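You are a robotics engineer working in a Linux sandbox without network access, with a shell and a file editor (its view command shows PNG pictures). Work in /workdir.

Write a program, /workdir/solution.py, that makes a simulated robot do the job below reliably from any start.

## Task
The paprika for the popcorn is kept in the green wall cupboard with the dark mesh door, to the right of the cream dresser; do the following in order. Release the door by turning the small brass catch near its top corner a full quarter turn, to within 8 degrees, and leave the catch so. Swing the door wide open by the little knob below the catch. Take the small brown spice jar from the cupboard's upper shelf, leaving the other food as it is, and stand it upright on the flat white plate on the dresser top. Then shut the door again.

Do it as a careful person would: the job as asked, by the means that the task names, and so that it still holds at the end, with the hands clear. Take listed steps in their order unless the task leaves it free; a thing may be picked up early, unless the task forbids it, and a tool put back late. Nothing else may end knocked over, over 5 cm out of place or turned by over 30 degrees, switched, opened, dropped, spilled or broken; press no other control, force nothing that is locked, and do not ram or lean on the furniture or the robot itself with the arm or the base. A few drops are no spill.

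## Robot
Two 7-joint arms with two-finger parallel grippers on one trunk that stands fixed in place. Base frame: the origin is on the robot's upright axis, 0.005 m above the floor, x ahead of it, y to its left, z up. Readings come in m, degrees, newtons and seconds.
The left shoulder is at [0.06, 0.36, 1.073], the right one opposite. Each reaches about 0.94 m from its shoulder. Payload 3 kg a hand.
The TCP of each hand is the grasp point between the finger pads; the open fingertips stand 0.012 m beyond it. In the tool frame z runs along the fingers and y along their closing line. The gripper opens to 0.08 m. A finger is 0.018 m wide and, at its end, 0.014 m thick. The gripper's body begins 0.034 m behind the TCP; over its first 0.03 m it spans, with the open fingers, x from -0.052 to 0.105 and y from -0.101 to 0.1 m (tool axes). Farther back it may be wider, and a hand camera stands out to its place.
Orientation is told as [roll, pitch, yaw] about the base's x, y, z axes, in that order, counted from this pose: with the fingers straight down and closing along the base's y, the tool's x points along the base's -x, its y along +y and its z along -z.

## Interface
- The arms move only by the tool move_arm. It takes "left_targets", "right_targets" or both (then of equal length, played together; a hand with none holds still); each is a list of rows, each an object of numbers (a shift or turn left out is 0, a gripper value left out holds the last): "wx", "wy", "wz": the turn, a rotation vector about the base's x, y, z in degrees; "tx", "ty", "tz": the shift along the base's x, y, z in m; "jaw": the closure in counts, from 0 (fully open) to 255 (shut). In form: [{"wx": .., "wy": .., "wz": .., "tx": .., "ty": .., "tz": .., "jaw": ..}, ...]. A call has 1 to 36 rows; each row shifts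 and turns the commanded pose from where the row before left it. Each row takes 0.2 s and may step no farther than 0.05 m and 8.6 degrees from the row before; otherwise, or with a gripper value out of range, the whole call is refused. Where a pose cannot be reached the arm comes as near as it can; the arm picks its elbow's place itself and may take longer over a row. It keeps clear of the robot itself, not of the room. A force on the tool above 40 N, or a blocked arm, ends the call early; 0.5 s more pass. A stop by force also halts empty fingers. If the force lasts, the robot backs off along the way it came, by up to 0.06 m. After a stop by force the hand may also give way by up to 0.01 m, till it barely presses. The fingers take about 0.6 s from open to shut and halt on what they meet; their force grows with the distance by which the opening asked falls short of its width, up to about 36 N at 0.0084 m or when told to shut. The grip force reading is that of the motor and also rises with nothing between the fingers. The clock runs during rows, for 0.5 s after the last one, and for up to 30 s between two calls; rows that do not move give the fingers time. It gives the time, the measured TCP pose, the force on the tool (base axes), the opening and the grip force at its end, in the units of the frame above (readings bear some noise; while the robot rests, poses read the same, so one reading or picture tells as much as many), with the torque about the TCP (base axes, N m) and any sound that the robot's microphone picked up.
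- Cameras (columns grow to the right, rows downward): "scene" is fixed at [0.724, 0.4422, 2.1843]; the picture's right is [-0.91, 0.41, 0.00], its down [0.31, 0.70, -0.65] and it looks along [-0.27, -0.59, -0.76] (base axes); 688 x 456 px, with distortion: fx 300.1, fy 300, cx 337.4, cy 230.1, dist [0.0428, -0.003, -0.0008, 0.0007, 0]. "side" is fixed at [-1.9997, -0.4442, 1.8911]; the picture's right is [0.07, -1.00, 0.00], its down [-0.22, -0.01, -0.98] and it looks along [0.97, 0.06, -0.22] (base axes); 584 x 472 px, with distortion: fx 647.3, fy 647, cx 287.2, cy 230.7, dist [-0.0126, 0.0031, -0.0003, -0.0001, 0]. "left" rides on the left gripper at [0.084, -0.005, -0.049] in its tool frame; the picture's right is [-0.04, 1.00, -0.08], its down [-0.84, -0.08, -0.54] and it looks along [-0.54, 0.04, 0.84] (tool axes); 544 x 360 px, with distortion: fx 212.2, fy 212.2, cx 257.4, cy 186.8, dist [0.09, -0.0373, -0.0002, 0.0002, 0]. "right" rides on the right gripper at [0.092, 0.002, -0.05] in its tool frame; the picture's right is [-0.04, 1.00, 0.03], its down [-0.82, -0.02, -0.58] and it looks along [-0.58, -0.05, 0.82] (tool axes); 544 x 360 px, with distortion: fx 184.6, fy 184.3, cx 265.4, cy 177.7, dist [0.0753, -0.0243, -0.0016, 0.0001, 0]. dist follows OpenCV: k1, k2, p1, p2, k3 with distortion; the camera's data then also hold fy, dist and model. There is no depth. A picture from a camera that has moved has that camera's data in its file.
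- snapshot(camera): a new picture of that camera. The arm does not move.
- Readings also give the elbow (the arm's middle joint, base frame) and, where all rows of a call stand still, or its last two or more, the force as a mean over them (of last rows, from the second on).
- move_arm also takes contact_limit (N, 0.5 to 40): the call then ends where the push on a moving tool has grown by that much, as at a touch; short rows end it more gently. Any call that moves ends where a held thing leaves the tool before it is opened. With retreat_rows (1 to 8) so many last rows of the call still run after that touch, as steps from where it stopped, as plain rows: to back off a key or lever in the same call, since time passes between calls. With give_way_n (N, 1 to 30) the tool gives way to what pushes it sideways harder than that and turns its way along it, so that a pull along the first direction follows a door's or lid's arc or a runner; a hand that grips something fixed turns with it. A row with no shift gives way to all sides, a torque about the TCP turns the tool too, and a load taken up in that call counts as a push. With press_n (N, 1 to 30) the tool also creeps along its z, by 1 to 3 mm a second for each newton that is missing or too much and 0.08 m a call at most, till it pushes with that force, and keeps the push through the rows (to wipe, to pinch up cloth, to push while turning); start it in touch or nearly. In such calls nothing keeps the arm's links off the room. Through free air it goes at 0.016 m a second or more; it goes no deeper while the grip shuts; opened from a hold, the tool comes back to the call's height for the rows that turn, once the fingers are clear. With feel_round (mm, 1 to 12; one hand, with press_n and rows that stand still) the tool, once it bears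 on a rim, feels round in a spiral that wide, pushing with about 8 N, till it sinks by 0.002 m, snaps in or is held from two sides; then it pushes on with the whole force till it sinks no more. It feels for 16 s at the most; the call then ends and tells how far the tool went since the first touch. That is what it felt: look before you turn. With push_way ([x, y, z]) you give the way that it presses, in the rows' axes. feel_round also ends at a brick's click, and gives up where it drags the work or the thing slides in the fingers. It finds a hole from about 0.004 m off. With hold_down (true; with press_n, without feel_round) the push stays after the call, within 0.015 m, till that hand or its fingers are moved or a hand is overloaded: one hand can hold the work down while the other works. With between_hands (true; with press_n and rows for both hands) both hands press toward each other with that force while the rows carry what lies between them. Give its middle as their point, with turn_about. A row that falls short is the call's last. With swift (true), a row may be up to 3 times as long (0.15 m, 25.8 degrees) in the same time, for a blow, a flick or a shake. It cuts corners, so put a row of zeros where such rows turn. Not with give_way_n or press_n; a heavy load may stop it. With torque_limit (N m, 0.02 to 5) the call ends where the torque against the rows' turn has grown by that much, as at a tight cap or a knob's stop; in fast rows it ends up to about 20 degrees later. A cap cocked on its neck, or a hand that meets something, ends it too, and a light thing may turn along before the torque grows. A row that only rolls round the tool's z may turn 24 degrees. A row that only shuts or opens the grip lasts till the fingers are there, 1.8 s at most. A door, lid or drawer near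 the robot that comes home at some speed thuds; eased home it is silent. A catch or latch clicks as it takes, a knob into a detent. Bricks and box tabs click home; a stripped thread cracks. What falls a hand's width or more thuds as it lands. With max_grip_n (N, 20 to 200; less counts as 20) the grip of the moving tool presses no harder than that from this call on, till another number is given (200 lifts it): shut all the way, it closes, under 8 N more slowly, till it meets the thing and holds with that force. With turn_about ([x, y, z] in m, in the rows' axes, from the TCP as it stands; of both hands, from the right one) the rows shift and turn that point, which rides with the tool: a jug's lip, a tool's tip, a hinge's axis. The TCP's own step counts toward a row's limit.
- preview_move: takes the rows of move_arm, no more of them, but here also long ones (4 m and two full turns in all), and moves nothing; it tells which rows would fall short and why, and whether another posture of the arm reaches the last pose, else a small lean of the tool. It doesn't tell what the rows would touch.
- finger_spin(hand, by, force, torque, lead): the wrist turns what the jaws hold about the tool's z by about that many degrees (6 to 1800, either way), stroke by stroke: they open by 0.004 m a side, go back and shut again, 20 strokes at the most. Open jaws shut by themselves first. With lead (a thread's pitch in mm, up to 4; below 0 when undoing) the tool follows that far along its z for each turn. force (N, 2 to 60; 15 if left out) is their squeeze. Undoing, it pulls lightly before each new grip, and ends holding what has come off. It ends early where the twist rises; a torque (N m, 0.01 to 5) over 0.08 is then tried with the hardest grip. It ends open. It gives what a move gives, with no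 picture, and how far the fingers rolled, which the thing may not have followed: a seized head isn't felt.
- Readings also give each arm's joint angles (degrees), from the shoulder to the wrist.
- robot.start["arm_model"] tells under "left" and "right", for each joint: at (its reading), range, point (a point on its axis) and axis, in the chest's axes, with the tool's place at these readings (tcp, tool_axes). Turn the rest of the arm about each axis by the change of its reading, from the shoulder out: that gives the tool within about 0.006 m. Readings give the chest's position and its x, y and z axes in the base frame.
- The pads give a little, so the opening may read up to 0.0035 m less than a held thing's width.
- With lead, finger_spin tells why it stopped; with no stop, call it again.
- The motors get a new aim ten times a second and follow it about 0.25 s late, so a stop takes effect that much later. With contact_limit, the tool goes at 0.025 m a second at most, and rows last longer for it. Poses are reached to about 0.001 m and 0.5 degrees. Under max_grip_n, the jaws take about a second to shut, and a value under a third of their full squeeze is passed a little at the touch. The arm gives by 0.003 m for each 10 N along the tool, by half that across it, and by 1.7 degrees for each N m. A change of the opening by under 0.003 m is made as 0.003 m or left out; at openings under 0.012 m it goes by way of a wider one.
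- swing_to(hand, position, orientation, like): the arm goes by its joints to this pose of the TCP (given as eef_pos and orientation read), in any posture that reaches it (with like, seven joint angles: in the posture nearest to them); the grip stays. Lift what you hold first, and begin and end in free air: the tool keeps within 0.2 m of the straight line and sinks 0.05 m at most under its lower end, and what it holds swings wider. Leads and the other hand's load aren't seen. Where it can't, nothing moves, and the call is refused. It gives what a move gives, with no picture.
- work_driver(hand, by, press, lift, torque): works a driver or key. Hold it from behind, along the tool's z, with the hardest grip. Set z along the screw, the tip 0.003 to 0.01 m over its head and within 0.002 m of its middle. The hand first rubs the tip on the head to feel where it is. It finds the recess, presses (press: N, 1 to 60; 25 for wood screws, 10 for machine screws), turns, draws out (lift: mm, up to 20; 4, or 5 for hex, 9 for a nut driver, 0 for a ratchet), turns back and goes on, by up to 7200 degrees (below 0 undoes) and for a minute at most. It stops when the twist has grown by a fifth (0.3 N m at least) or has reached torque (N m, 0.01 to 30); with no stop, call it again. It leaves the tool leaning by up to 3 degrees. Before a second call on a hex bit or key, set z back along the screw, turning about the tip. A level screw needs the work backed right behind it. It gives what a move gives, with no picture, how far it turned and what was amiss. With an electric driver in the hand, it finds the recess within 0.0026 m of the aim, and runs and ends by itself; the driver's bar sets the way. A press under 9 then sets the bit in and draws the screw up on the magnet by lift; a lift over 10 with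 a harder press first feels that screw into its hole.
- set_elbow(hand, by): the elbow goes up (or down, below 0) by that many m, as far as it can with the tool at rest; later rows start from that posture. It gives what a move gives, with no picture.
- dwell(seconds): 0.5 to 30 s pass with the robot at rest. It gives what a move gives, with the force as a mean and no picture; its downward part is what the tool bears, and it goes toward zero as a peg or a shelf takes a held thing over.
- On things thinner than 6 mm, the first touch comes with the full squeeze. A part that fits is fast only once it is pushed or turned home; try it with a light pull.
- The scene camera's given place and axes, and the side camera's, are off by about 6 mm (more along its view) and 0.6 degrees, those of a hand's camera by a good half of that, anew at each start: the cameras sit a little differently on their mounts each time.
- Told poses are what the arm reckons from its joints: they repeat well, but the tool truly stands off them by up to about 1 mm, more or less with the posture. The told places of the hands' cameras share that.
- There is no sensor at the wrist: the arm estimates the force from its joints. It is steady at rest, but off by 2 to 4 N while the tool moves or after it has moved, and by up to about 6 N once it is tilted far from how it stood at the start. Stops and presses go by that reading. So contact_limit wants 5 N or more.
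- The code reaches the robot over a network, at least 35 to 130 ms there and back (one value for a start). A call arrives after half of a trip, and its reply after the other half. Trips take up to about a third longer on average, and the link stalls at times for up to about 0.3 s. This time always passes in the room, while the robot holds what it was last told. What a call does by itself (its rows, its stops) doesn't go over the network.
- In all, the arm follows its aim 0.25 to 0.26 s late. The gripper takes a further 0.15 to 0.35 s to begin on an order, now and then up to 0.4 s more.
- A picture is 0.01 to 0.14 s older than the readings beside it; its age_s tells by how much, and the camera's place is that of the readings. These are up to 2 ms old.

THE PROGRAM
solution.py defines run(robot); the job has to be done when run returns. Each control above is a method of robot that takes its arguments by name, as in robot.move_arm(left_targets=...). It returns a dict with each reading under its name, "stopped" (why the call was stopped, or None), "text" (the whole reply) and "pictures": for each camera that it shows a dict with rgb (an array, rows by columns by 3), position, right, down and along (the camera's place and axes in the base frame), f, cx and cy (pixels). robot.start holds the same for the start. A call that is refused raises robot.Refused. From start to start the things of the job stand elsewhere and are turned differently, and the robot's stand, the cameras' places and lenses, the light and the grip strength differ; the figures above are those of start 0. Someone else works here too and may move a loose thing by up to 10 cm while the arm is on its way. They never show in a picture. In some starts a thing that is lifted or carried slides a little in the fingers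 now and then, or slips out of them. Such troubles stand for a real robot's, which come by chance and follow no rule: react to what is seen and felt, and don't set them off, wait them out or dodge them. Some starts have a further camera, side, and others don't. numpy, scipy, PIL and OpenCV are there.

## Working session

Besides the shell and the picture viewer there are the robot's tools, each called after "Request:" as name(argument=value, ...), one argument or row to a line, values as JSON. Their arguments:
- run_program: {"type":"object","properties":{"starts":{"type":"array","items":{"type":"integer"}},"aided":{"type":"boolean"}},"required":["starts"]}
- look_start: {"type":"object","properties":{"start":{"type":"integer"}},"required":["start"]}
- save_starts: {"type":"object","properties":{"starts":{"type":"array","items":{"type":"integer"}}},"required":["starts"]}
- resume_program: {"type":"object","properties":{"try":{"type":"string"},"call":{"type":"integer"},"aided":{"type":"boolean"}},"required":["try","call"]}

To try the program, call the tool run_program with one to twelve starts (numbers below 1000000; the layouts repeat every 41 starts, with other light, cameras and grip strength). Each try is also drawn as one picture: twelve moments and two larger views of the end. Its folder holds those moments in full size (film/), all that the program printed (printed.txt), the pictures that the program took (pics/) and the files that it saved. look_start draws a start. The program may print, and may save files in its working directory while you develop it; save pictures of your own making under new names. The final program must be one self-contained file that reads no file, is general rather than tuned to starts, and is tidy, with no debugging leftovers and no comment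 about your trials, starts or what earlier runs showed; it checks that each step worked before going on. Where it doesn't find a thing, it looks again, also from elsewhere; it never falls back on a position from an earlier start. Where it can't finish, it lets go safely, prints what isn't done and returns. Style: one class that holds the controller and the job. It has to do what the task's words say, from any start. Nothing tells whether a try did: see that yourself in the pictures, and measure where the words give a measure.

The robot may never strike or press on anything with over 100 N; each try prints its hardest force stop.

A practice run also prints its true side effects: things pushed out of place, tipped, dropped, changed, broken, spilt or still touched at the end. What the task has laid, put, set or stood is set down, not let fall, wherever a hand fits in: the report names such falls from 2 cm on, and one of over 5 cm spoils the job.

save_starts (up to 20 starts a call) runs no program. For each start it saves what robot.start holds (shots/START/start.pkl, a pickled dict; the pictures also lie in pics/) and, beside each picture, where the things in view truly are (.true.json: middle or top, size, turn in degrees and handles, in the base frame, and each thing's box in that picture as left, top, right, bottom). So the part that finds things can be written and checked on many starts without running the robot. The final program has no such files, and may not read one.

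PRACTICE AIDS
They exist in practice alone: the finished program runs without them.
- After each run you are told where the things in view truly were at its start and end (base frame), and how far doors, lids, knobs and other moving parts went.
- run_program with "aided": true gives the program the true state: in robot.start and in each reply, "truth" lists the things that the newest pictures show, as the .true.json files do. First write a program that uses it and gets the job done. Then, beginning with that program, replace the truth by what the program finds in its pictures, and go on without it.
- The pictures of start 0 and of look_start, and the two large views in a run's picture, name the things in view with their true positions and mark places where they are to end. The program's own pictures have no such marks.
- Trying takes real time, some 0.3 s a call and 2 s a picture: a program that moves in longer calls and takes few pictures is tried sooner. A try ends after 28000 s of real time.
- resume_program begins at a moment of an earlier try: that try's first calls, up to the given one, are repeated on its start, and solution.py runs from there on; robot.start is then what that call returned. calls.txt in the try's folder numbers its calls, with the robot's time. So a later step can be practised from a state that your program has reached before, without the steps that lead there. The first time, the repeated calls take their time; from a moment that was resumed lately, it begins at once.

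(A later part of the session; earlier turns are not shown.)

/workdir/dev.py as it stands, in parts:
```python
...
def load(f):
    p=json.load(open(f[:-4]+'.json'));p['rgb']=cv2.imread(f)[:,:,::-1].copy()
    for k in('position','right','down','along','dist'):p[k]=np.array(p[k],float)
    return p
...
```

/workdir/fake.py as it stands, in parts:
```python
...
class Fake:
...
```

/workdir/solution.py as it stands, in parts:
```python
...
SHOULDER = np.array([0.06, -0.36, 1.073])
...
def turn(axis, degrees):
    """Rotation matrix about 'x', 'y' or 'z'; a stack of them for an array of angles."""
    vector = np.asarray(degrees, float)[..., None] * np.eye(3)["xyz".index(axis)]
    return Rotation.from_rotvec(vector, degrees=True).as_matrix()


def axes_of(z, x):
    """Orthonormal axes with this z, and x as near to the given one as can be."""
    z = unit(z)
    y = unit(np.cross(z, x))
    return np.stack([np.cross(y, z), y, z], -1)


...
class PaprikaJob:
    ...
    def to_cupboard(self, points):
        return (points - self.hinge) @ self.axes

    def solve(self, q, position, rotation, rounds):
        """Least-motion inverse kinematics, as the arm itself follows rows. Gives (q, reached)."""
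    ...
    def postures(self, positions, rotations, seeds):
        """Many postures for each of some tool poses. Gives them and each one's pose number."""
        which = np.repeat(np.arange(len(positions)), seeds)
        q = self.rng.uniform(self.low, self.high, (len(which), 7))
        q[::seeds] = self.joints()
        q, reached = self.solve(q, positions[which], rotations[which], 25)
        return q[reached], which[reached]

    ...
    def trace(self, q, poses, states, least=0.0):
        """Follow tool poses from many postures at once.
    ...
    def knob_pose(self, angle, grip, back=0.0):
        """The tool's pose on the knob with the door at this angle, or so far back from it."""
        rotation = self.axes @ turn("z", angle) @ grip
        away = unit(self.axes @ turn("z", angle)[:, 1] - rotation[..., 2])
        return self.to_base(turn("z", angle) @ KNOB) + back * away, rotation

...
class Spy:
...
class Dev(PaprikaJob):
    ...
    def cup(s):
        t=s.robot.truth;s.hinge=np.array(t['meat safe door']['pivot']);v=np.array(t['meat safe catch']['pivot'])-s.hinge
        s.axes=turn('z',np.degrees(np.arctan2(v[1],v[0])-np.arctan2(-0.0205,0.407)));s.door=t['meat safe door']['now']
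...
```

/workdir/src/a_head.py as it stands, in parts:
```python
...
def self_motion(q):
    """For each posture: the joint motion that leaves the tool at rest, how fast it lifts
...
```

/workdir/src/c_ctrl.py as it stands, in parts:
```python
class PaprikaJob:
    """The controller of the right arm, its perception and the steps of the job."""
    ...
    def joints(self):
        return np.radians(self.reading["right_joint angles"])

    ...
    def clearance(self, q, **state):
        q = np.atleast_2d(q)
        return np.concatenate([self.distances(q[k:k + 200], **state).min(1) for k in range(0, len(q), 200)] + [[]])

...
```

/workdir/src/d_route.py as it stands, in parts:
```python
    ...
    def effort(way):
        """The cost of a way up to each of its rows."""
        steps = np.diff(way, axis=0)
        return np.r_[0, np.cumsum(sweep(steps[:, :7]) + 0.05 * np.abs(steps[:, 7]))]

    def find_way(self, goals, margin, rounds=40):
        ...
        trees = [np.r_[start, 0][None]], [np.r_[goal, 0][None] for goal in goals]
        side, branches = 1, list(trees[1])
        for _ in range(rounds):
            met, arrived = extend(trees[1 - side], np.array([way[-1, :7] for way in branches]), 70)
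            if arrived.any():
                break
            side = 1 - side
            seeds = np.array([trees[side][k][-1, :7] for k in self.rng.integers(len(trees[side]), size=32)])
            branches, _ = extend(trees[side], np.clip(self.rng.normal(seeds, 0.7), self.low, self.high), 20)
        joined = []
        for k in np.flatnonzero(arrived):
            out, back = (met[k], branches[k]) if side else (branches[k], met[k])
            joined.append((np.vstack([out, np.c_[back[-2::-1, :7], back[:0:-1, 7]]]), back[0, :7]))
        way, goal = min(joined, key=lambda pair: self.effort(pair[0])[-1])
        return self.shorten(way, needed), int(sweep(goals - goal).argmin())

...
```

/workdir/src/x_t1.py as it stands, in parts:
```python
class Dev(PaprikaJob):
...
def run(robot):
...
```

```bash
cd /workdir && cat src/e_door.py src/x_log.py src/x_dev.py src/x_t1.py fake.py dev.py
```

```text
    # ---------------------------------------------------------------- the catch

    def turn_catch(self, angle):
        """Pinch the catch's fin, which stands at this angle, and roll it to the quarter turn."""
        fin = self.to_base(CATCH + [0, 0.005, 0])
        back = 0.05 * self.axes[:, 1]
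        grips = np.array([axes_of([0, -1, 0], [side, 0, 0]) for side in (-1, 1)])
        rolls = [self.axes @ turn("y", a) @ grips for a in np.linspace(angle, 91, 10)]
        self.set_gap(0.03)
        q, which = self.postures(np.array([fin + back] * 2), rolls[0], 150)
        poses = [(fin + back, rolls[0]), (fin + back / 2, rolls[0])] + [(fin, r) for r in rolls]
        poses += [(fin + back / 2, rolls[-1]), (fin + back, rolls[-1])]
        room, _ = self.trace(q, [(p, r[which]) for p, r in poses], [{"working": True}] * len(poses))
        best = self.best_postures(q, room[-1], 0.05)
        if not len(best):
            raise RuntimeError("the catch is out of reach")
        grip = which[best[self.travel(q[best])]]
        if self.play([(fin + back, rolls[0][grip]), (fin, rolls[0][grip])], 0.01, contact_limit=12):
            self.set_gap(0)
            if 0.003 < self.gap() < 0.014:
                self.play([(fin, r[grip]) for r in rolls[1:]], degrees=4)
            self.set_gap(0.03)
        self.shift(back)

    # ---------------------------------------------------------------- the door

    def knob_pose(self, angle, grip, back=0.0):
        """The tool's pose on the knob with the door at this angle, or so far back from it."""
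        rotation = self.axes @ turn("z", angle) @ grip
        away = unit(self.axes @ turn("z", angle)[:, 1] - rotation[..., 2])
        return self.to_base(turn("z", angle) @ KNOB) + back * away, rotation

    def plan_stroke(self, target):
        """Ways to take the knob that swing the door farthest towards the target in one grip.

        Gives postures just before the knob, their grips, and the angle that they reach.
        """
        square = axes_of([0, -1, 0], [-1, 0, 0])
        leans = [(roll, lean) for roll in (-90, -60, -30, 0, 30) for lean in (0, 20, 35)]
        leans += [(roll, lean) for roll in (-30, -15, 0, 15) for lean in (55, 75)]
        grips = np.array([turn("y", roll) @ turn("z", -lean) @ square for roll, lean in leans])
        angles = np.linspace(self.door, target, int(abs(target - self.door) / 4) + 2)
        q, which = self.postures(*self.knob_pose(self.door, grips, KNOB_BACK), 50)
        grips = grips[which]
        poses = [self.knob_pose(self.door, grips, back) for back in (KNOB_BACK, KNOB_BACK / 2)]
        poses += [self.knob_pose(a, grips) for a in angles]
        states = [{"door": a, "working": True} for a in np.r_[self.door, self.door, angles]]
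        room = self.trace(q, poses, states, 0.008)[0][2:]
        for margin in (0.028, 0.02, 0.014, 0.008):
            last = int((room > margin).any(1).sum()) - 1
            if last == len(angles) - 1 or last >= 5:
                break
        if last < 1:
            raise RuntimeError("the arm can't swing the door any farther")
        if last < len(angles) - 1 and last >= 5:
            last -= 1
        best = self.best_postures(q, room[last], 0.04)
        return q[best], grips[best], angles[last]

    def stroke_door(self, target):
        """Take the knob and swing the door as far towards the target as one grip allows."""
        self.set_gap(0.05)
        q, grips, end = self.plan_stroke(target)
        grip = grips[self.travel(q)]
        way_in = [self.knob_pose(self.door, grip, back) for back in (KNOB_BACK, 0)]
        if self.play(way_in, 0.01, contact_limit=12):
            self.set_gap(0)
            if 0.018 < self.gap() < 0.03:
                angles = np.linspace(self.door, end, int(abs(end - self.door) / 2) + 2)[1:]
                for first in range(0, len(angles), 8):
                    moved = self.play([self.knob_pose(a, grip) for a in angles[first:first + 8]])
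                    if self.gap() < 0.015:
                        break
                    x, y, _ = self.to_cupboard(self.pose()[0])
                    self.door = np.degrees(np.arctan2(y, x) - np.arctan2(KNOB[1], KNOB[0]))
                    if not moved:
                        break
            self.set_gap(0.05)
        self.shift(self.knob_pose(self.door, grip, KNOB_BACK)[0] - self.knob_pose(self.door, grip)[0])


import pickle, time
np.set_printoptions(precision=4, suppress=True, linewidth=220)
class Spy:
    def __init__(s, robot):
        s.r = robot; s.start = robot.start; s.Refused = robot.Refused; s.n = 0; s.truth = {t['name']: t for t in robot.start.get('truth', [])}; s.all = robot.start.get('truth')
    def __getattr__(s, name):
        def call(**k):
            d = {a: (len(b) if 'targets' in a else np.round(b).tolist() if a == 'like' else b) for a, b in k.items() if a not in ('hand', 'position', 'orientation')}
            try: a = getattr(s.r, name)(**k)
            except s.Refused as e:
                print('  REFUSED', name, d, e); raise
            s.n += 1
            if a.get('truth'): s.truth.update({t['name']: t for t in a['truth']}); s.all = a['truth']
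            tr = [s.truth.get(n, {}).get('now') for n in ('meat safe catch', 'meat safe door')] if s.truth else ''
            if 'time_s' in a:
                extra = [l for l in a['text'].split('\n') if not l.startswith(('left', 'right', 'chest', 'time_s'))]
                print(f"  {s.n} {name[:5]} {list(d.values())} t{a['time_s']} p{a['right_eef_pos']} q{np.round(a['right_joint angles']).astype(int).tolist()} F{a['right_wrist_force']} T{a['right_wrist_torque']} g{a['right_finger_gap']}".replace(', ', ',').replace('.0,', ','), tr, *extra)
            elif name != 'snapshot': print('  ', s.n, name, a['text'])
            return a
        return call

class Dev(PaprikaJob):
    n=0
    def init_camera(s):
        p=s.robot.start['pictures']['right'];P,R=s.pose()
        s.cam_p=R.T@(p['position']-P);s.cam_R=R.T@np.c_[p['right'],p['down'],p['along']]
    def cup(s):
        t=s.robot.truth;s.hinge=np.array(t['meat safe door']['pivot']);v=np.array(t['meat safe catch']['pivot'])-s.hinge
        s.axes=turn('z',np.degrees(np.arctan2(v[1],v[0])-np.arctan2(-0.0205,0.407)));s.door=t['meat safe door']['now']
    def snap(s,cam='right'):
        a=s.robot.snapshot(camera=cam)
        pickle.dump(dict(pic=a['pictures'][cam],s={k:v for k,v in s.reading.items() if k!='pictures'},truth=a.get('truth')),open(f'snap{s.n:02d}.pkl','wb'));s.n+=1
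    def view(s,eye,at,up=(0,0,1)):
        A=axes_of(np.subtract(at,eye),up)@turn('z',90);R=A@s.cam_R.T;R=axes_of(R[:,2],R[:,0])
        ok=s.go_to(eye-R@s.cam_p,R);print('view',ok)
        if ok:s.snap()

class Dev(PaprikaJob):
    n=0
    def init_camera(s):
        p=s.robot.start['pictures']['right'];P,R=s.pose()
        s.cam_p=R.T@(p['position']-P);s.cam_R=R.T@np.c_[p['right'],p['down'],p['along']]
    def cup(s):
        t=s.robot.truth;s.hinge=np.array(t['meat safe door']['pivot']);v=np.array(t['meat safe catch']['pivot'])-s.hinge
        s.axes=turn('z',np.degrees(np.arctan2(v[1],v[0])-np.arctan2(-0.0205,0.407)));s.door=t['meat safe door']['now']
    def snap(s,cam='right'):
        a=s.robot.snapshot(camera=cam)
        pickle.dump(dict(pic=a['pictures'][cam],s={k:v for k,v in s.reading.items() if k!='pictures'},truth=a.get('truth')),open(f'snap{s.n:02d}.pkl','wb'));s.n+=1
    def view(s,eye,at,up=(0,0,1)):
        A=axes_of(np.subtract(at,eye),up)@turn('z',90);R=A@s.cam_R.T;R=axes_of(R[:,2],R[:,0])
        ok=s.go_to(eye-R@s.cam_p,R);print('view',ok)
        if ok:s.snap()
def run(robot):
    j=Dev(Spy(robot));j.cup();t=time.process_time;W=j.to_base
    if j.pose()[0][1]<-.55: j.play([(np.array([.25,-.53,1.31]),j.pose()[1])])
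    j.view(np.array([.46,-.34,1.44]),[.46,-.8,1.36])
    j.view(W([.36,.13,.24]),W([.38,0,.19]))
    j.turn_catch(0);print('cpu',t());j.snap()
    for k in range(3):
        if j.door<100: j.stroke_door(103);print('door',j.door,'cpu',t());j.snap();j.snap('side')
    j.set_gap(.08)
    j.view(W([.24,.15,.40]),W([.2,-.15,.22]));print('cpu',t());j.snap('scene');j.snap('side')
    j.view(W([.30,.06,.36]),W([.08,-.15,.24]))
    j.view(W([.18,.06,.38]),W([.18,-.15,.24]))
    for k in range(3):
        if j.door>1: j.stroke_door(0);print('door',j.door,'cpu',t());j.snap()
"""Kinematic stand-in for the robot, for offline checks of the planner."""
import pickle,json,numpy as np
from scipy.spatial.transform import Rotation as Rot
class Fake:
    class Refused(Exception): pass
    def __init__(s,M,i):
        s.M=M;s.start=pickle.load(open(f'shots/{i}/start.pkl','rb'));s.start['truth']=json.load(open(f'shots/{i}/pics/000_scene.true.json'))['things']
        s.q=np.radians(s.start['right_joint angles']);s.g=.08;s.t=0;s.low,s.high=np.radians(s.start['arm_model']['right']['range']).T;s.width=lambda:.008 if s.g<.04 else .024 if s.g<.052 else .04;s.Q=[s.q]
    def out(s):
        p,R=s.M.tool_poses(s.q);d={k:v for k,v in s.start.items() if k not in('truth',)}
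        d.update({'right_eef_pos':p[0].round(4).tolist(),'right_orientation':Rot.from_matrix(R[0]@s.M.FINGERS_DOWN).as_euler('xyz',degrees=True).tolist(),'right_joint angles':np.degrees(s.q).round(1).tolist(),'right_finger_gap':s.g,'time_s':round(s.t,1),'text':'time_s','right_elbow':s.M.arm_frames(s.q)[0][0,3].tolist()});return d
    def move_arm(s,right_targets,**k):
        p,R=s.M.tool_poses(s.q)
        for r in right_targets:
            d=np.array([r.get(c,0) for c in('tx','ty','tz')]);w=np.array([r.get(c,0) for c in('wx','wy','wz')]);assert np.linalg.norm(d)<=.05 and np.linalg.norm(w)<=8.6
            for _ in range(2):
                p=p+d/2;R=Rot.from_rotvec(w/2,degrees=True).as_matrix()@R;s.q=s.M.PaprikaJob.solve(s,s.q,p,R,4)[0][0];s.Q.append(s.q)
            if 'jaw' in r: s.g=round(.08*(1-r['jaw']/255),4) if r['jaw']<255 else s.width()
            s.t+=.2
        s.t+=.6;return s.out()
    def swing_to(s,like,**k):
        s.Q+=list(np.linspace(s.q,np.radians(like),12));s.q=np.radians(like);s.t+=2;return s.out()
    def snapshot(s,camera): return dict(pictures={camera:s.start['pictures'][camera]})
    def dwell(s,**k): return s.out()
    def set_elbow(s,hand,by):
        M=s.M;p,R=M.tool_poses(s.q);z=M.arm_frames(s.q)[0][0,3,2]+by
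        for k in range(300):
            d=z-M.arm_frames(s.q)[0][0,3,2];n,l,_=M.self_motion(s.q)
            if abs(d)<.005 or abs(l[0])<.004: break
            s.q=M.PaprikaJob.solve(s,s.q+.015*n[0]*np.sign(l[0]*d),p,R,2)[0][0];s.Q.append(s.q)
        s.t+=1.5;return s.out()
import numpy as np, cv2, pickle, json, glob
from scipy.spatial.transform import Rotation as Rot
from kin import project
from mont import mont
np.set_printoptions(precision=4,suppress=True,linewidth=200)
def cup_from(things):
    t={x['name']:x for x in things};h=np.array(t['meat safe door']['pivot']);v=np.array(t['meat safe catch']['pivot'])-h
    yaw=np.arctan2(v[1],v[0])-np.arctan2(-0.0205,0.407);return h,Rot.from_euler('z',yaw).as_matrix()
def cup(i): return cup_from(json.load(open(f'shots/{i}/pics/000_scene.true.json'))['things'])
def load(f):
    p=json.load(open(f[:-4]+'.json'));p['rgb']=cv2.imread(f)[:,:,::-1].copy()
    for k in('position','right','down','along','dist'):p[k]=np.array(p[k],float)
    return p
def local(p,h,C):
    p=dict(p);p['position']=C.T@(p['position']-h)
    for k in('right','down','along'):p[k]=C.T@p[k]
    return p
def rect(p,axis,val,a,b,res,tick,gam=.7):
    A=np.arange(a[0],a[1],res);B=np.arange(b[1],b[0],-res);AA,BB=np.meshgrid(A,B)
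    P=np.insert(np.c_[AA.ravel(),BB.ravel()],axis,val,axis=1);uv,z=project(p,P)
    d=P-p['position'];uv[z/np.linalg.norm(d,axis=1)<.42]=-1
    uv=uv.reshape(*AA.shape,2).astype(np.float32)
    im=cv2.remap(np.ascontiguousarray(p['rgb'][:,:,::-1]),uv[...,0],uv[...,1],cv2.INTER_CUBIC);im=(255*(im/255.)**gam).astype(np.uint8);o=im.copy()
    for t in np.arange(np.ceil(a[0]/tick),a[1]/tick)*tick:
        u=int(round((t-a[0])/res));cv2.line(o,(u,0),(u,9999),(255,255,0),1)
    for t in np.arange(np.ceil(b[0]/tick),b[1]/tick)*tick:
        v=int(round((b[1]-t)/res));cv2.line(o,(0,v),(9999,v),(255,255,0),1)
    im=cv2.addWeighted(im,.8,o,.2,0)
    for t in np.arange(np.ceil(a[0]/tick),a[1]/tick)*tick: cv2.putText(im,f'{t*100:.0f}',(int((t-a[0])/res)+1,10),0,.35,(0,255,255))
    for t in np.arange(np.ceil(b[0]/tick),b[1]/tick)*tick: cv2.putText(im,f'{t*100:.0f}',(1,int((b[1]-t)/res)-1),0,.35,(0,255,255))
    return im
def ray(p,uv):
    K=np.array([[p['f'],0,p['cx']],[0,p['fy'],p['cy']],[0,0,1.]])
    x=cv2.undistortPointsIter(np.array(uv,float).reshape(-1,1,2),K,np.array(p['dist'],float),None,None,(3,50,1e-9)).reshape(-1,2)
    d=x[:,:1]*p['right']+x[:,1:]*p['down']+p['along'];return d/np.linalg.norm(d,axis=1,keepdims=True)
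def tri(obs):
    A=np.zeros((3,3));b=np.zeros(3)
    for p,uv in obs:
        d=ray(p,uv)[0];M=np.eye(3)-np.outer(d,d);A+=M;b+=M@p['position']
    return np.linalg.solve(A,b)
def wire(im,p,lo,hi,col=(0,255,0),sc=1,T=None):
    import itertools
    for ax in range(3):
        for c in itertools.product((0,1),repeat=2):
            P=np.zeros((24,3));o=[k for k in range(3) if k!=ax]
            P[:,ax]=np.linspace(lo[ax],hi[ax],24)
            for k,ci in zip(o,c):P[:,k]=(lo,hi)[ci][k]
            if T is not None:P=T(P)
            uv,z=project(p,P);ok=z/np.linalg.norm(P-p['position'],axis=1)>.45
            for k in range(23):
                if ok[k] and ok[k+1]: cv2.line(im,tuple(int(v*16) for v in (uv[k]+.5)*sc-.5),tuple(int(v*16) for v in (uv[k+1]+.5)*sc-.5),col,1,cv2.LINE_AA,4)
def big(p,sc=2,gam=.7): return cv2.resize((255*(p['rgb'][:,:,::-1]/255.)**gam).astype(np.uint8),None,fx=sc,fy=sc,interpolation=cv2.INTER_CUBIC)
```

View /workdir/start0/pics/000_scene.png

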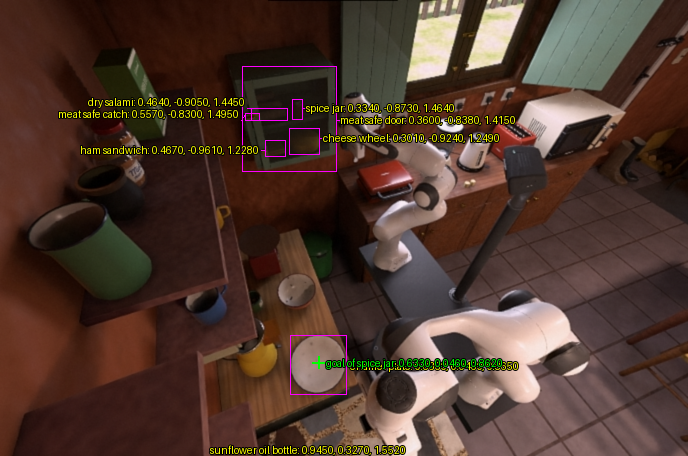

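View /workdir/start0/pics/000_side.png

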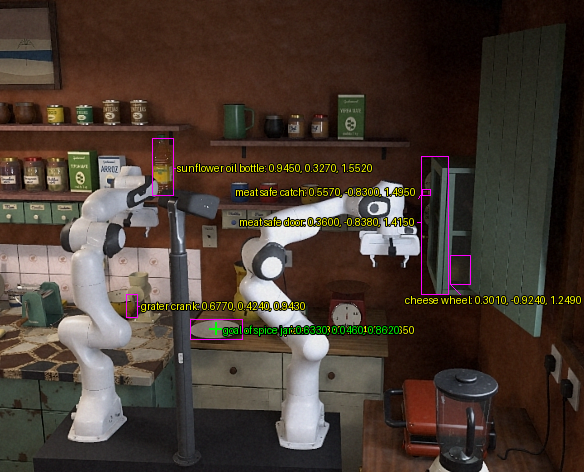

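```bash
cd /workdir && cat st2.py kin.py mont.py; python3 -c "
import json
for t in json.load(open('shots/0/pics/000_scene.true.json'))['things']:
    if any(k in t['name'] for k in ('meat','jar','salami','plate')): print(t)
"
```

```text
from col import *
from dev import cup,json
from scipy.optimize import minimize
np.set_printoptions(precision=3,suppress=True,linewidth=200)
CASE=[([0,-.32,-.005],[.022,-.02,.445]),([.398,-.32,-.005],[.42,-.02,.445]),([0,-.32,.425],[.42,-.02,.445]),([0,-.32,.214],[.42,-.025,.228]),([0,-.32,-.005],[.42,-.02,.018])]
CASE[0]=([0,-.042,-.005],[.022,-.02,.445]);CASE.append(([0,-.32,-.005],[.008,-.02,.445]))
def cl(q,h,C,th):
    P=spheres(q);L=(P-h)@C
    return np.minimum(boxd(L,ROOM+CASE),boxd(L@Rz(th),[([0,-.018,0],[.392,0,.44])]))[:,:-4]-RAD[:-4]
rng=np.random.default_rng(0)
for i in range(20):
    h,C=cup(i);t={x['name']:x for x in json.load(open(f'shots/{i}/pics/000_scene.true.json'))['things']}
    if 'spice jar' not in t: continue
    j=C.T@(np.array(t['spice jar']['centre'])-h);res=[]
    n=3000;yaw=np.radians(rng.uniform(-70,50,n));pit=np.radians(rng.uniform(-25,45,n));up=rng.choice([1,-1],n)
    R=np.array([tool([np.sin(y)*np.cos(p),-np.cos(y)*np.cos(p),-np.sin(p)],[0,0,u]) for y,p,u in zip(yaw,pit,up)])
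    Q,e=ik(rng.uniform(LO,HI,(n,7)),h+C@[j[0],j[1],.28],C@R,30);Q=Q[e<.05]
    for th in(90,104):
        c=cl(Q,h,C,th).min(1);best=(-1,)
        def con(X):
            X=np.atleast_2d(X);ps,Rs=fk(X[:,:7]);p=(ps[:,7]-h)@C;T=C.T@Rs[:,7]
            tip=p+.004*T[:,:,2]
            return np.c_[cl(X[:,:7],h,C,th)-X[:,7:],tip[:,2]-.245,.296-tip[:,2],.001-(tip[:,:2]-j[:2]),.001+(tip[:,:2]-j[:2]),.02-T[:,2,1],.02+T[:,2,1]]
        def cj(x): F=con(np.vstack([x,x+1e-5*np.eye(8)]));return ((F[1:]-F[0])/1e-5).T
        for k in np.argsort(-c)[:6]:
            r=minimize(lambda x:-10*x[7],np.r_[Q[k],c[k]],jac=lambda x:-10*np.eye(8)[7],bounds=list(zip(LO+.02,HI-.02))+[(-1,1)],constraints=dict(type='ineq',fun=lambda x:con(x)[0],jac=cj),method='SLSQP',options=dict(maxiter=80))
            if con(r.x).min()>-1e-3 and r.x[7]>best[0]: best=(r.x[7],r.x[:7])
        res.append(best)
    b=res[-1]
    if len(b)>1:
        ps,Rs=fk(b[1]);T=C.T@Rs[0,7];d=cl(b[1][None],h,C,104)[0]
        print(i,j[:2],[round(float(r[0]),3) for r in res],np.degrees(b[1]).round(),'yaw',np.degrees(np.arctan2(T[0,2],-T[1,2])).round(),'pitch',np.degrees(-np.arcsin(T[2,2])).round(),'up',T[2,0].round(),'z',(ps[0,7,2]-h[2]).round(3),LK[:-4][d<d.min()+.001])
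    else: print(i,j,'none')
import numpy as np, cv2
from scipy.spatial.transform import Rotation as Rot
DH=[(0,0,0),(0,0,-90),(0,.316,90),(.0825,0,90),(-.0825,.384,-90),(0,0,90),(.088,0,90)]
def std(q):
    q=np.array(q,float); return np.radians([q[0],q[1],q[2],-q[3],q[4],180-q[5],q[6]+45])
def frames(q,sh=(0.06,-0.3602,1.0729)):
    T=np.eye(4);T[:3,3]=sh;out=[]
    for (a,d,al),t in zip(DH,std(q)):
        al=np.radians(al);ca,sa,c,s=np.cos(al),np.sin(al),np.cos(t),np.sin(t)
        T=T@np.array([[c,-s,0,a],[s*ca,c*ca,-sa,-d*sa],[s*sa,c*sa,ca,d*ca],[0,0,0,1]]);out.append(T)
    E=np.eye(4);E[:3,:3]=Rot.from_euler('z',135,degrees=True).as_matrix();E[2,3]=.207
    out.append(T@E);return out
def project(pic,P):
    P=np.atleast_2d(P)-np.array(pic['position']);z=P@np.array(pic['along']);x=P@np.array(pic['right'])/z;y=P@np.array(pic['down'])/z
    k1,k2,p1,p2,k3=pic['dist'];r=x*x+y*y;g=1+k1*r+k2*r*r+k3*r**3
    return np.c_[pic['f']*(x*g+2*p1*x*y+p2*(r+2*x*x))+pic['cx'],pic['fy']*(y*g+p1*(r+2*y*y)+2*p2*x*y)+pic['cy']],z
SPH={0:[(0,-.08,0,.056),(0,-.03,0,.06),(0,0,-.12,.06),(0,0,-.17,.06)],
1:[(0,0,.03,.058),(0,0,.08,.056),(0,-.06,.04,.058),(0,-.12,0,.058),(0,-.17,0,.058)],
2:[(0,0,-.06,.055),(0,0,-.1,.058),(.04,.03,-.03,.055),(.08,.06,0,.054),(.08,.02,0,.054)],
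3:[(0,0,.02,.054),(0,0,.06,.054),(-.04,.03,.03,.055),(-.08,.095,0,.058),(-.08,.06,0,.055)],
4:[(0,.04,0,.05),(0,.082,0,.05),(0,0,-.22,.056),(0,.045,-.18,.045),(0,.08,-.14,.032),(0,.085,-.11,.032),(0,.09,-.08,.032),(0,.095,-.05,.034)],
5:[(0,0,.005,.052),(.04,0,.005,.05),(.088,.035,0,.048),(.088,0,0,.048),(.088,-.025,0,.047)],
6:[(0,0,.07,.046),(.03,.03,.08,.032),(.045,.045,.083,.028)]}
import sys,cv2,numpy as np,glob,pickle
def mont(ims,cols,out,w=None,labels=None):
    w=w or ims[0].shape[1];h=int(w*ims[0].shape[0]/ims[0].shape[1])
    ims=[cv2.resize(np.ascontiguousarray(i),(w,h),interpolation=cv2.INTER_CUBIC if w>i.shape[1] else cv2.INTER_AREA) for i in ims]
    if labels:
        for i,l in zip(ims,labels): cv2.putText(i,str(l),(3,14),0,.5,(0,255,255),1)
    while len(ims)%cols: ims.append(ims[0]*0)
    cv2.imwrite(out,np.vstack([np.hstack(ims[k:k+cols]) for k in range(0,len(ims),cols)]))
if __name__=='__main__':
    fs=sys.argv[3:]
    mont([cv2.imread(f) for f in fs],int(sys.argv[1]),'v/a.png',int(sys.argv[2]),[f.split('/')[1][:16]+' '+f.split('/')[-1][:-4] for f in fs])
{'name': 'meat safe catch', 'centre': [0.557, -0.83, 1.495], 'handles': [[0.565, -0.82, 1.495]], 'moves': 'turns', 'axis': [0.06, 1.0, 0.0], 'pivot': [0.57, -0.862, 1.495], 'now': -0.0, 'shut_open': [0.0, 90.0], 'box': [245, 113, 259, 120]}
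{'name': 'meat safe door', 'centre': [0.36, -0.838, 1.415], 'handles': [[0.537, -0.819, 1.315]], 'moves': 'turns', 'axis': [0.0, 0.0, 1.0], 'pivot': [0.165, -0.818, 1.195], 'now': 0.0, 'shut_open': [0.0, 105.0], 'box': [242, 66, 336, 171]}
{'name': 'spice jar', 'centre': [0.334, -0.873, 1.464], 'size': [0.044, 0.044, 0.081], 'yaw': -70.0, 'tilt': 0, 'foot_top_z': [1.423, 1.504], 'box': [292, 99, 302, 119]}
{'name': 'enamel plate', 'centre': [0.633, 0.046, 0.865], 'size': [0.226, 0.226, 0.02], 'yaw': -3.0, 'tilt': 0, 'foot_top_z': [0.855, 0.875], 'box': [290, 335, 346, 394]}
{'name': 'dry salami', 'centre': [0.464, -0.905, 1.445], 'size': [0.176, 0.043, 0.043], 'yaw': 174.0, 'tilt': 9, 'foot_top_z': [1.418, 1.471], 'box': [251, 108, 287, 120]}
```

```bash
cd /workdir && python3 - <<'E'
import re
s=open('src/d_route.py').read()
s=s.replace("""self.low, self.high), 20)
        joined""","""self.low, self.high), 20)
        else:
            return None
        joined""")
open('src/d_route.py','w').write(s)
E
cat src/a_head.py src/c_ctrl.py src/d_route.py src/e_door.py src/x_log.py src/x_t1.py > solution.py
cat > t1.py <<'E'
import solution as M, fake, numpy as np, time, sys, pickle
from solution import *
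i=int(sys.argv[1])
fw=M.PaprikaJob.find_way
def f(s,goals,margin,rounds=40):
    t=time.process_time();r=fw(s,goals,margin,rounds)
    print('find_way',len(goals),margin,'start cl',s.clearance(s.joints()),'goal cl',s.clearance(goals).max(),'->',None if r is None else (len(r[0]),s.effort(r[0])[-1].round(2),int(np.abs(np.diff(r[0][:,7])).sum())),round(time.process_time()-t,1))
    if r is None: print(np.degrees(s.joints()).round(),np.degrees(goals[::5]).round(),self_motion(s.joints())[1:])
    return r
M.PaprikaJob.find_way=f
M.Dev.snap=lambda s,c=0:0
M.run(fake.Fake(M,i))
E
timeout 550 python3 t1.py 0 2>&1 | cut -c1-150 | grep -v "^  [0-9]* move_ \[3," | head -90
```

```text
  1 move_ [6] t1.8 p[0.2502,-0.53,1.31] q[-60,-50,9,125,7,105,-53] F[0,0,0.0] T[0,0,0.0] g0.08 [-0.0, 0.0]
  2 move_ [23] t7.0 p[0.4572,-0.4244,1.3783] q[-54,-50,56,136,-79,79,-75] F[0,0,0.0] T[0,0,0.0] g0.08 [-0.0, 0.0]
view True
  3 move_ [13] t10.2 p[0.5358,-0.7802,1.3584] q[-80,-8,47,114,-113,60,-61] F[0,0,0.0] T[0,0,0.0] g0.08 [-0.0, 0.0]
view True
find_way 40 0.05 start cl [0.0335] goal cl 0.030500000000040245 -> (13, np.float64(0.36), 0) 0.1
  5 move_ [16] t15.2 p[0.5757,-0.7657,1.495] q[-74,6,55,83,-94,74,-4] F[0,0,0.0] T[0,0,0.0] g0.0301 [-0.0, 0.0]
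  6 move_ [7,12] t17.2 p[0.5728,-0.8156,1.495] q[-74,12,53,78,-98,71,-5] F[0,0,0.0] T[0,0,0.0] g0.0301 [-0.0, 0.0]
  8 move_ [27] t24.4 p[0.5728,-0.8156,1.495] q[-73,12,52,78,-97,71,-96] F[0,0,0.0] T[0,0,0.0] g0.008 [-0.0, 0.0]
  10 move_ [3] t26.8 p[0.5757,-0.7657,1.495] q[-73,6,54,83,-94,73,-95] F[0,0,0.0] T[0,0,0.0] g0.0301 [-0.0, 0.0]
cpu 1.08676177
find_way 12 0.05 start cl [0.0348] goal cl 0.03018295097457902 -> (17, np.float64(0.35), 0) 0.1
  12 move_ [16] t31.8 p[0.5402,-0.7736,1.315] q[-77,-4,49,112,-96,66,-9] F[0,0,0.0] T[0,0,0.0] g0.0499 [-0.0, 0.0]
  13 move_ [6,12] t33.6 p[0.5376,-0.8185,1.315] q[-79,1,48,108,-100,64,-10] F[0,0,0.0] T[0,0,0.0] g0.0499 [-0.0, 0.0]
  15 move_ [8] t37.0 p[0.5236,-0.7168,1.315] q[-76,-22,40,124,-97,39,-3] F[0,0,0.0] T[0,0,0.0] g0.024 [-0.0, 0.0]
  16 move_ [8] t39.2 p[0.4823,-0.6227,1.315] q[-66,-41,29,138,-106,18,6] F[0,0,0.0] T[0,0,0.0] g0.024 [-0.0, 0.0]
  17 move_ [8] t41.4 p[0.4169,-0.5435,1.315] q[-50,-56,13,148,-126,4,17] F[0,0,0.0] T[0,0,0.0] g0.024 [-0.0, 0.0]
  18 move_ [8] t43.6 p[0.3324,-0.4851,1.315] q[-35,-72,-5,155,-140,-10,16] F[0,0,0.0] T[0,0,0.0] g0.024 [-0.0, 0.0]
  19 move_ [6] t45.4 p[0.2603,-0.4578,1.315] q[-30,-84,-17,156,-147,-26,12] F[0,0,0.0] T[0,0,0.0] g0.024 [-0.0, 0.0]
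  21 move_ [3] t47.8 p[0.2183,-0.4478,1.3185] q[-36,-90,-18,155,-149,-33,15] F[0,0,0.0] T[0,0,0.0] g0.0499 [-0.0, 0.0]
door 75.26644546244775 cpu 1.620719009
find_way 4 0.05 start cl [0.] goal cl 0.026268030898474647 -> (80, np.float64(2.57), 4) 0.6
  23 move_ [24] t54.4 p[0.2174,-0.3872,1.6536] q[-11,-76,0,129,-122,20,54] F[0,0,0.0] T[0,0,0.0] g0.0499 [-0.0, 0.0]
  24 move_ [22] t59.4 p[0.2574,-0.2813,1.3554] q[23,-92,22,162,-53,60,11] F[0,0,0.0] T[0,0,0.0] g0.0499 [-0.0, 0.0]
  25 set_e [0.016767346884251074] t60.9 p[0.2574,-0.2813,1.3554] q[28,-90,21,162,-57,64,14] F[0,0,0.0] T[0,0,0.0] g0.0499 [-0.0, 0.0]
  26 set_e [0.07338925367777693] t62.4 p[0.2574,-0.2813,1.3554] q[65,-77,13,159,-76,97,26] F[0,0,0.0] T[0,0,0.0] g0.0499 [-0.0, 0.0]
  27 move_ [9] t64.8 p[0.2442,-0.3775,1.333] q[44,-66,17,160,-76,121,20] F[0,0,0.0] T[0,0,0.0] g0.0499 [-0.0, 0.0]
  28 move_ [3] t66.0 p[0.2246,-0.3982,1.3323] q[37,-63,18,160,-77,128,18] F[0,0,0.0] T[0,0,0.0] g0.0499 [-0.0, 0.0]
  29 set_e [0.0085035774523976] t67.5 p[0.2246,-0.3982,1.3323] q[40,-62,17,160,-78,131,19] F[0,0,0.0] T[0,0,0.0] g0.0499 [-0.0, 0.0]
  30 move_ [3] t68.7 p[0.2348,-0.4207,1.315] q[36,-57,11,155,-72,134,12] F[0,0,0.0] T[0,0,0.0] g0.0499 [-0.0, 0.0]
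  31 move_ [6,12] t70.5 p[0.2603,-0.4578,1.315] q[35,-58,4,157,-79,129,11] F[0,0,0.0] T[0,0,0.0] g0.0499 [-0.0, 0.0]
  33 move_ [8] t73.9 p[0.1583,-0.4455,1.315] q[51,-87,21,168,-76,132,-11] F[0,0,0.0] T[0,0,0.0] g0.024 [-0.0, 0.0]
  35 move_ [3] t76.3 p[0.1237,-0.4167,1.315] q[50,-84,30,164,-68,135,-11] F[0,0,0.0] T[0,0,0.0] g0.0499 [-0.0, 0.0]
door 91.11637372602283 cpu 2.625949029
find_way 11 0.05 start cl [0.0263] goal cl 0.03018295097457903 -> (95, np.float64(2.91), 2) 0.6
  37 move_ [24] t82.9 p[0.2307,-0.114,1.1204] q[61,-19,41,165,-75,112,-81] F[0,0,0.0] T[0,0,0.0] g0.0499 [-0.0, 0.0]
  38 move_ [24] t88.3 p[-0.0044,-0.192,0.9427] q[73,3,69,156,-27,101,-124] F[0,0,0.0] T[0,0,0.0] g0.0499 [-0.0, 0.0]
  39 move_ [24] t93.7 p[-0.1047,-0.5294,1.2348] q[76,51,116,152,52,110,-136] F[0,0,0.0] T[0,0,0.0] g0.0499 [-0.0, 0.0]
  40 move_ [17] t97.7 p[0.0869,-0.4348,1.3682] q[60,87,146,163,74,115,-133] F[0,0,0.0] T[0,0,0.0] g0.0499 [-0.0, 0.0]
  41 set_e [0.02570576204412633] t99.2 p[0.0869,-0.4348,1.3682] q[54,84,147,162,76,121,-135] F[0,0,0.0] T[0,0,0.0] g0.0499 [-0.0, 0.0]
  42 move_ [3] t100.4 p[0.1133,-0.4438,1.315] q[61,81,150,163,65,125,-143] F[0,0,0.0] T[0,0,0.0] g0.0499 [-0.0, 0.0]
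  43 move_ [6,12] t102.2 p[0.1583,-0.4455,1.315] q[58,88,157,168,74,124,-138] F[0,0,0.0] T[0,0,0.0] g0.0499 [-0.0, 0.0]
  45 move_ [6] t105.2 p[0.0817,-0.4549,1.315] q[73,68,146,156,58,130,-152] F[0,0,0.0] T[0,0,0.0] g0.024 [-0.0, 0.0]
  47 move_ [3] t107.6 p[0.0373,-0.4625,1.315] q[78,62,140,149,52,131,-154] F[0,0,0.0] T[0,0,0.0] g0.0499 [-0.0, 0.0]
door 103.00676839423876 cpu 3.688933739
find_way 29 0.05 start cl [0.0363] goal cl 0.078604432462252 -> None 1.3
[  78.   62.  140.  149.   52.  131. -154.] [[ -69.  -27.   28.  111.  -81.   60.  -93.]
 [ -81.  -31.   35.  111.  -75.   54.  -94.]
 [  38.   80. -131.  116.   33.   29. -159.]
 [ -95.  -37.   42.  112.  -66.   45.  -97.]
 [-106.  -44.   45.  113.  -55.   38. -102.]
 [-132.  -69.   50.  117.    3.   24. -139.]] (array([-0.1245]), array([0.1834]))
find_way 29 0.04 start cl [0.0363] goal cl 0.078604432462252 -> None 1.4
[  78.   62.  140.  149.   52.  131. -154.] [[ -69.  -27.   28.  111.  -81.   60.  -93.]
 [ -81.  -31.   35.  111.  -75.   54.  -94.]
 [  38.   80. -131.  116.   33.   29. -159.]
 [ -95.  -37.   42.  112.  -66.   45.  -97.]
 [-106.  -44.   45.  113.  -55.   38. -102.]
 [-132.  -69.   50.  117.    3.   24. -139.]] (array([-0.1245]), array([0.1834]))
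find_way 29 0.04 start cl [0.0363] goal cl 0.078604432462252 -> None 1.5
[  78.   62.  140.  149.   52.  131. -154.] [[ -69.  -27.   28.  111.  -81.   60.  -93.]
 [ -81.  -31.   35.  111.  -75.   54.  -94.]
 [  38.   80. -131.  116.   33.   29. -159.]
 [ -95.  -37.   42.  112.  -66.   45.  -97.]
 [-106.  -44.   45.  113.  -55.   38. -102.]
 [-132.  -69.   50.  117.    3.   24. -139.]] (array([-0.1245]), array([0.1834]))
find_way 29 0.03 start cl [0.0363] goal cl 0.078604432462252 -> None 1.5
[  78.   62.  140.  149.   52.  131. -154.] [[ -69.  -27.   28.  111.  -81.   60.  -93.]
 [ -81.  -31.   35.  111.  -75.   54.  -94.]
 [  38.   80. -131.  116.   33.   29. -159.]
 [ -95.  -37.   42.  112.  -66.   45.  -97.]
 [-106.  -44.   45.  113.  -55.   38. -102.]
 [-132.  -69.   50.  117.    3.   24. -139.]] (array([-0.1245]), array([0.1834]))
find_way 29 0.03 start cl [0.0363] goal cl 0.078604432462252 -> None 1.6
[  78.   62.  140.  149.   52.  131. -154.] [[ -69.  -27.   28.  111.  -81.   60.  -93.]
 [ -81.  -31.   35.  111.  -75.   54.  -94.]
 [  38.   80. -131.  116.   33.   29. -159.]
 [ -95.  -37.   42.  112.  -66.   45.  -97.]
 [-106.  -44.   45.  113.  -55.   38. -102.]
 [-132.  -69.   50.  117.    3.   24. -139.]] (array([-0.1245]), array([0.1834]))
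find_way 29 0.03 start cl [0.0363] goal cl 0.078604432462252 -> None 1.6
[  78.   62.  140.  149.   52.  131. -154.] [[ -69.  -27.   28.  111.  -81.   60.  -93.]
 [ -81.  -31.   35.  111.  -75.   54.  -94.]
 [  38.   80. -131.  116.   33.   29. -159.]
 [ -95.  -37.   42.  112.  -66.   45.  -97.]
 [-106.  -44.   45.  113.  -55.   38. -102.]
 [-132.  -69.   50.  117.    3.   24. -139.]] (array([-0.1245]), array([0.1834]))
find_way 29 0.02 start cl [0.0363] goal cl 0.078604432462252 -> (97, np.float64(2.86), 0) 1.2
  49 move_ [24] t114.2 p[-0.0497,-0.289,0.9528] q[35,32,102,158,-12,103,-143] F[0,0,0.0] T[0,0,0.0] g0.08 [-0.0, 0.0]
  50 move_ [24] t119.6 p[0.1823,-0.2701,0.9923] q[6,-10,80,162,-26,109,-115] F[0,0,0.0] T[0,0,0.0] g0.08 [-0.0, 0.0]
```

```bash
cd /workdir && cat > st3.py <<'E'
import solution as M, fake, numpy as np, time, sys
from solution import *
for i in map(int,sys.argv[1:]):
    j=M.Dev(M.Spy(fake.Fake(M,i)));j.cup();rng=j.rng;t=time.time()
    sq=axes_of([0,-1,0],[-1,0,0]);angles=np.linspace(103,0,27)
    n=1500;X=np.c_[rng.uniform(-180,180,n),rng.uniform(-30,95,n),rng.uniform(-30,95,n),rng.uniform(-30,95,n)]
    def G(X,a):
        u=a/103;l=X[:,1]*(1-u)**2+2*u*(1-u)*X[:,2]+u*u*X[:,3];return turn('y',X[:,0])@turn('z',-l)@sq
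    q,w=j.postures(*j.knob_pose(103,G(X,103)),3);X=X[w]
    for it in range(4):
        room,qe=j.trace(q,[j.knob_pose(a,G(X,a)) for a in angles],[dict(door=a,working=True) for a in angles],-0.01)
        sc=room[-1]+.05*((room>-.01).sum(0)-27);b=np.argsort(-sc)[:30]
        if it==3:break
        k=np.r_[b,rng.choice(b,400)];X=X[k];X[30:]+=rng.normal(0,10,(400,4));X[:,1:]=X[:,1:].clip(-30,95);q=q[k];q[30:]+=rng.normal(0,.2,(400,7))
        q,ok=j.solve(q,*j.knob_pose(103,G(X,103)),10);q=q[ok];X=X[ok]
    print(i,j.to_cupboard(SHOULDER).round(2),round(time.time()-t))
    for k in b[[0,20]]: print('   ',sc[k].round(3),X[k].round(),np.degrees(qe[k]).round(),np.degrees(q[k]).round())
E
export OMP_NUM_THREADS=1 OPENBLAS_NUM_THREADS=1; (python3 st3.py 0 1 2 3 4 5 6 > /tmp/a.txt &  python3 st3.py 7 8 10 11 12 13 14 > /tmp/b.txt; wait); cat /tmp/a.txt /tmp/b.txt
```

```text
0 [-0.13  0.45 -0.12] 2
    0.043 [-152.   31.   35.   32.] [-152.  -93.   61.  112.  109.   46.   40.] [-79. -58. -33. 141.  43. 137. -37.]
    0.04 [-161.   19.   64.    5.] [-150.  -92.   67.  111.   98.   29.   59.] [-94. -72. -37. 155.  54. 123. -17.]
1 [-0.26  0.47 -0.14] 3
    0.047 [-150.   21.   15.   25.] [-157.  -90.   63.   83.   82.   38.   73.] [-76. -60. -13. 149.  64. 122. -35.]
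    0.045 [-157.   29.   23.   17.] [-156.  -88.   65.   85.   95.   36.   66.] [-83. -65. -13. 155.  71. 121. -26.]
2 [-0.19  0.41 -0.12] 2
    0.037 [-139.    3.   51.   42.] [-139.  -90.   68.  105.   44.   29.   86.] [-18. -94. -31. 149.  30. 101.  -5.]
    0.034 [-105.   18.   57.   45.] [-131.  -63.   75.  103.   20.   32.   58.] [-22. -94. -19. 145.  19. 100. -29.]
3 [-0.24  0.47 -0.12] 3
    0.047 [-163.   18.   33.   17.] [-157.  -89.   68.   89.   79.   27.   84.] [-82. -65. -19. 156.  66. 119. -21.]
    0.044 [-168.   30.   33.   24.] [-153.  -74.   81.   89.   94.   16.   60.] [-76. -60. -20. 153.  64. 123. -19.]
4 [-0.19  0.49 -0.12] 3
    0.046 [-176.   20.   31.   23.] [-157.  -73.   83.   96.   81.    6.   78.] [-85. -55. -27. 150.  60. 128. -15.]
    0.044 [-165.   32.   24.   24.] [-157.  -77.   76.   96.  109.   24.   44.] [-82. -56. -27. 148.  56. 126. -25.]
5 [-0.21  0.46 -0.12] 2
    0.045 [-163.   20.   38.   21.] [-151.  -92.   67.   97.   88.   28.   75.] [-82. -62. -22. 154.  61. 128. -24.]
    0.043 [-167.   25.   42.   11.] [-150.  -92.   67.   97.  101.   29.   67.] [-91. -68. -21. 159.  66. 126. -17.]
6 [-0.17  0.42 -0.12] 2
    0.041 [188.  32.  44.  32.] [-149.  -89.   68.  110.  117.   30.   50.] [-84. -64. -30. 153.  55. 136. -13.]
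    0.038 [189.  25.  57.  32.] [-150.  -89.   69.  109.  102.   25.   63.] [-88. -62. -28. 152.  55. 139. -17.]
7 [-0.24  0.41 -0.13] 2
    0.043 [-126.   26.   33.   35.] [-136.  -63.   79.   94.   37.   32.   65.] [-20. -92. -22. 153.  33.  88. -17.]
    0.039 [-155.   37.   38.   41.] [-146.  -93.   59.   98.  107.   48.   54.] [-79. -60. -10. 146.  60. 141. -34.]
8 [-0.25  0.4  -0.14] 2
    0.043 [-148.   25.   29.   34.] [-139.  -70.   77.   96.   55.   24.   75.] [-24. -91. -26. 156.  43.  87.  -3.]
    0.039 [-97.  21.  13.  41.] [-142.  -63.   79.   84.   19.   46.   55.] [-13. -93. -12. 150.  16.  83. -25.]
10 [-0.19  0.42 -0.12] 2
    0.041 [-165.   26.   43.   35.] [-151.  -93.   65.  106.  101.   32.   62.] [-81. -63. -26. 151.  55. 135. -21.]
    0.038 [-167.   40.   44.   40.] [-147.  -84.   68.  108.  120.   36.   39.] [-81. -59. -24. 149.  54. 140. -23.]
11 [-0.23  0.44 -0.13] 2
    0.044 [-183.   32.   34.   32.] [-144.  -80.   77.   94.  113.   13.   59.] [-79. -59. -19. 155.  69. 136.  -6.]
    0.042 [-158.   33.   31.   36.] [-149.  -93.   61.   97.  106.   42.   56.] [-82. -56. -13. 146.  59. 139. -34.]
12 [-0.14  0.47 -0.12] 2
    0.045 [-170.   14.   35.   26.] [-149.  -92.   69.  107.   89.   23.   77.] [-77. -55. -34. 146.  51. 135. -21.]
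    0.043 [186.  14.  36.  34.] [-148.  -89.   72.  107.   88.   19.   80.] [-77. -49. -32. 144.  50. 142. -23.]
13 [-0.27  0.46 -0.13] 3
    0.047 [-142.   21.   25.   21.] [-157.  -91.   60.   81.   81.   44.   68.] [-77. -65. -12. 152.  66. 119. -40.]
    0.044 [-169.   23.   41.   20.] [-153.  -88.   69.   85.   83.   26.   86.] [-83. -63. -11. 156.  74. 126. -17.]
14 [-0.16  0.43 -0.13] 2
    0.041 [-153.   35.   39.   29.] [-153.  -93.   59.  109.  109.   50.   43.] [-84. -63. -28. 146.  51. 135. -31.]
    0.039 [187.  32.  48.  33.] [-150.  -92.   65.  110.  119.   34.   51.] [-90. -56. -26. 147.  55. 145. -20.]
```

```bash
cd /workdir && python3 - <<'E'
s=open('src/e_door.py').read()
s=s.replace("""        leans = [(roll, lean) for roll in (-90, -60, -30, 0, 30) for lean in (0, 20, 35)]
        leans += [(roll, lean) for roll in (-30, -15, 0, 15) for lean in (55, 75)]
""","""        leans = [(roll, lean) for roll in (-180, -165, -150, -130, -110, -90, -45, 0) for lean in (10, 22, 32)]
""")
open('src/e_door.py','w').write(s)
s=open('src/d_route.py').read()
s=s.replace("rounds=40","rounds=80")
open('src/d_route.py','w').write(s)
E
sed -i 's/rounds=40/rounds=80/' t1.py
cat src/a_head.py src/c_ctrl.py src/d_route.py src/e_door.py src/x_log.py src/x_t1.py > solution.py
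export OMP_NUM_THREADS=1 OPENBLAS_NUM_THREADS=1; for i in 0 2 7; do timeout 150 python3 t1.py $i 2>&1 | cut -c1-150 | grep -E "^(find|door|cpu|view|Run|Trace)" ; done
```

```text
view True
view True
find_way 40 0.05 start cl [0.0335] goal cl 0.030500000000040245 -> (13, np.float64(0.36), 0) 0.1
cpu 0.83377954
find_way 3 0.05 start cl [0.0348] goal cl 0.029048316302514837 -> (73, np.float64(2.19), 2) 0.6
door 103.00676839423876 cpu 2.17007154
find_way 40 0.05 start cl [0.0358] goal cl 0.07943597461536708 -> (74, np.float64(2.34), 4) 0.6
view True
cpu 3.125029509
find_way 38 0.05 start cl [0.064] goal cl 0.01547579863850777 -> (30, np.float64(0.94), 2) 0.3
view True
view True
find_way 1 0.05 start cl [0.0538] goal cl 0.02809197391345139 -> (67, np.float64(2.05), 2) 0.3
door -0.006333777288412513 cpu 4.417921369
view True
view True
find_way 40 0.05 start cl [0.0318] goal cl 0.030500000000000055 -> (15, np.float64(0.42), 0) 0.1
cpu 0.81385328
find_way 34 0.05 start cl [0.0347] goal cl 0.03007179609119954 -> (18, np.float64(0.51), 0) 0.1
door 75.27253736317004 cpu 1.41508056
find_way 2 0.05 start cl [0.0296] goal cl 0.027685474897066006 -> (93, np.float64(2.8), 2) 0.7
door 103.00083525829301 cpu 2.533019539
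find_way 25 0.05 start cl [0.0357] goal cl 0.07030226638317977 -> (79, np.float64(2.39), 2) 0.9
view True
cpu 3.766218849
view True
find_way 14 0.05 start cl [0.0164] goal cl 0.0514178865028429 -> (43, np.float64(1.35), 2) 0.3
view True
find_way 2 0.05 start cl [0.0436] goal cl 0.028091973913451675 -> (86, np.float64(2.59), 2) 1.4
find_way 2 0.04 start cl [0.0283] goal cl 0.028091973913451675 -> (2, np.float64(0.08), 1) 0.0
door 79.24050052123485 cpu 6.089769118
find_way 1 0.05 start cl [0.0283] goal cl 0.027056911504336336 -> (120, np.float64(3.77), 8) 1.1
door -0.013931174014111742 cpu 7.770057878
view True
view True
find_way 36 0.05 start cl [0.0352] goal cl 0.030500000000000152 -> (51, np.float64(1.49), 0) 0.3
cpu 1.15364956
find_way 14 0.05 start cl [0.0349] goal cl 0.030071796091199775 -> (59, np.float64(1.53), 2) 0.4
door 83.19295598856503 cpu 2.234645309
find_way 2 0.05 start cl [0.] goal cl 0.02904831630251472 -> (110, np.float64(3.58), 8) 0.8
door 103.00167286395155 cpu 3.577883299
find_way 27 0.05 start cl [0.0357] goal cl 0.08676908776202431 -> (73, np.float64(2.32), 4) 0.5
view True
cpu 4.415305029
view True
view True
find_way 1 0.05 start cl [0.0562] goal cl 0.027685474897065916 -> (114, np.float64(3.44), 4) 0.9
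door -0.005203201840372041 cpu 6.077187638
```

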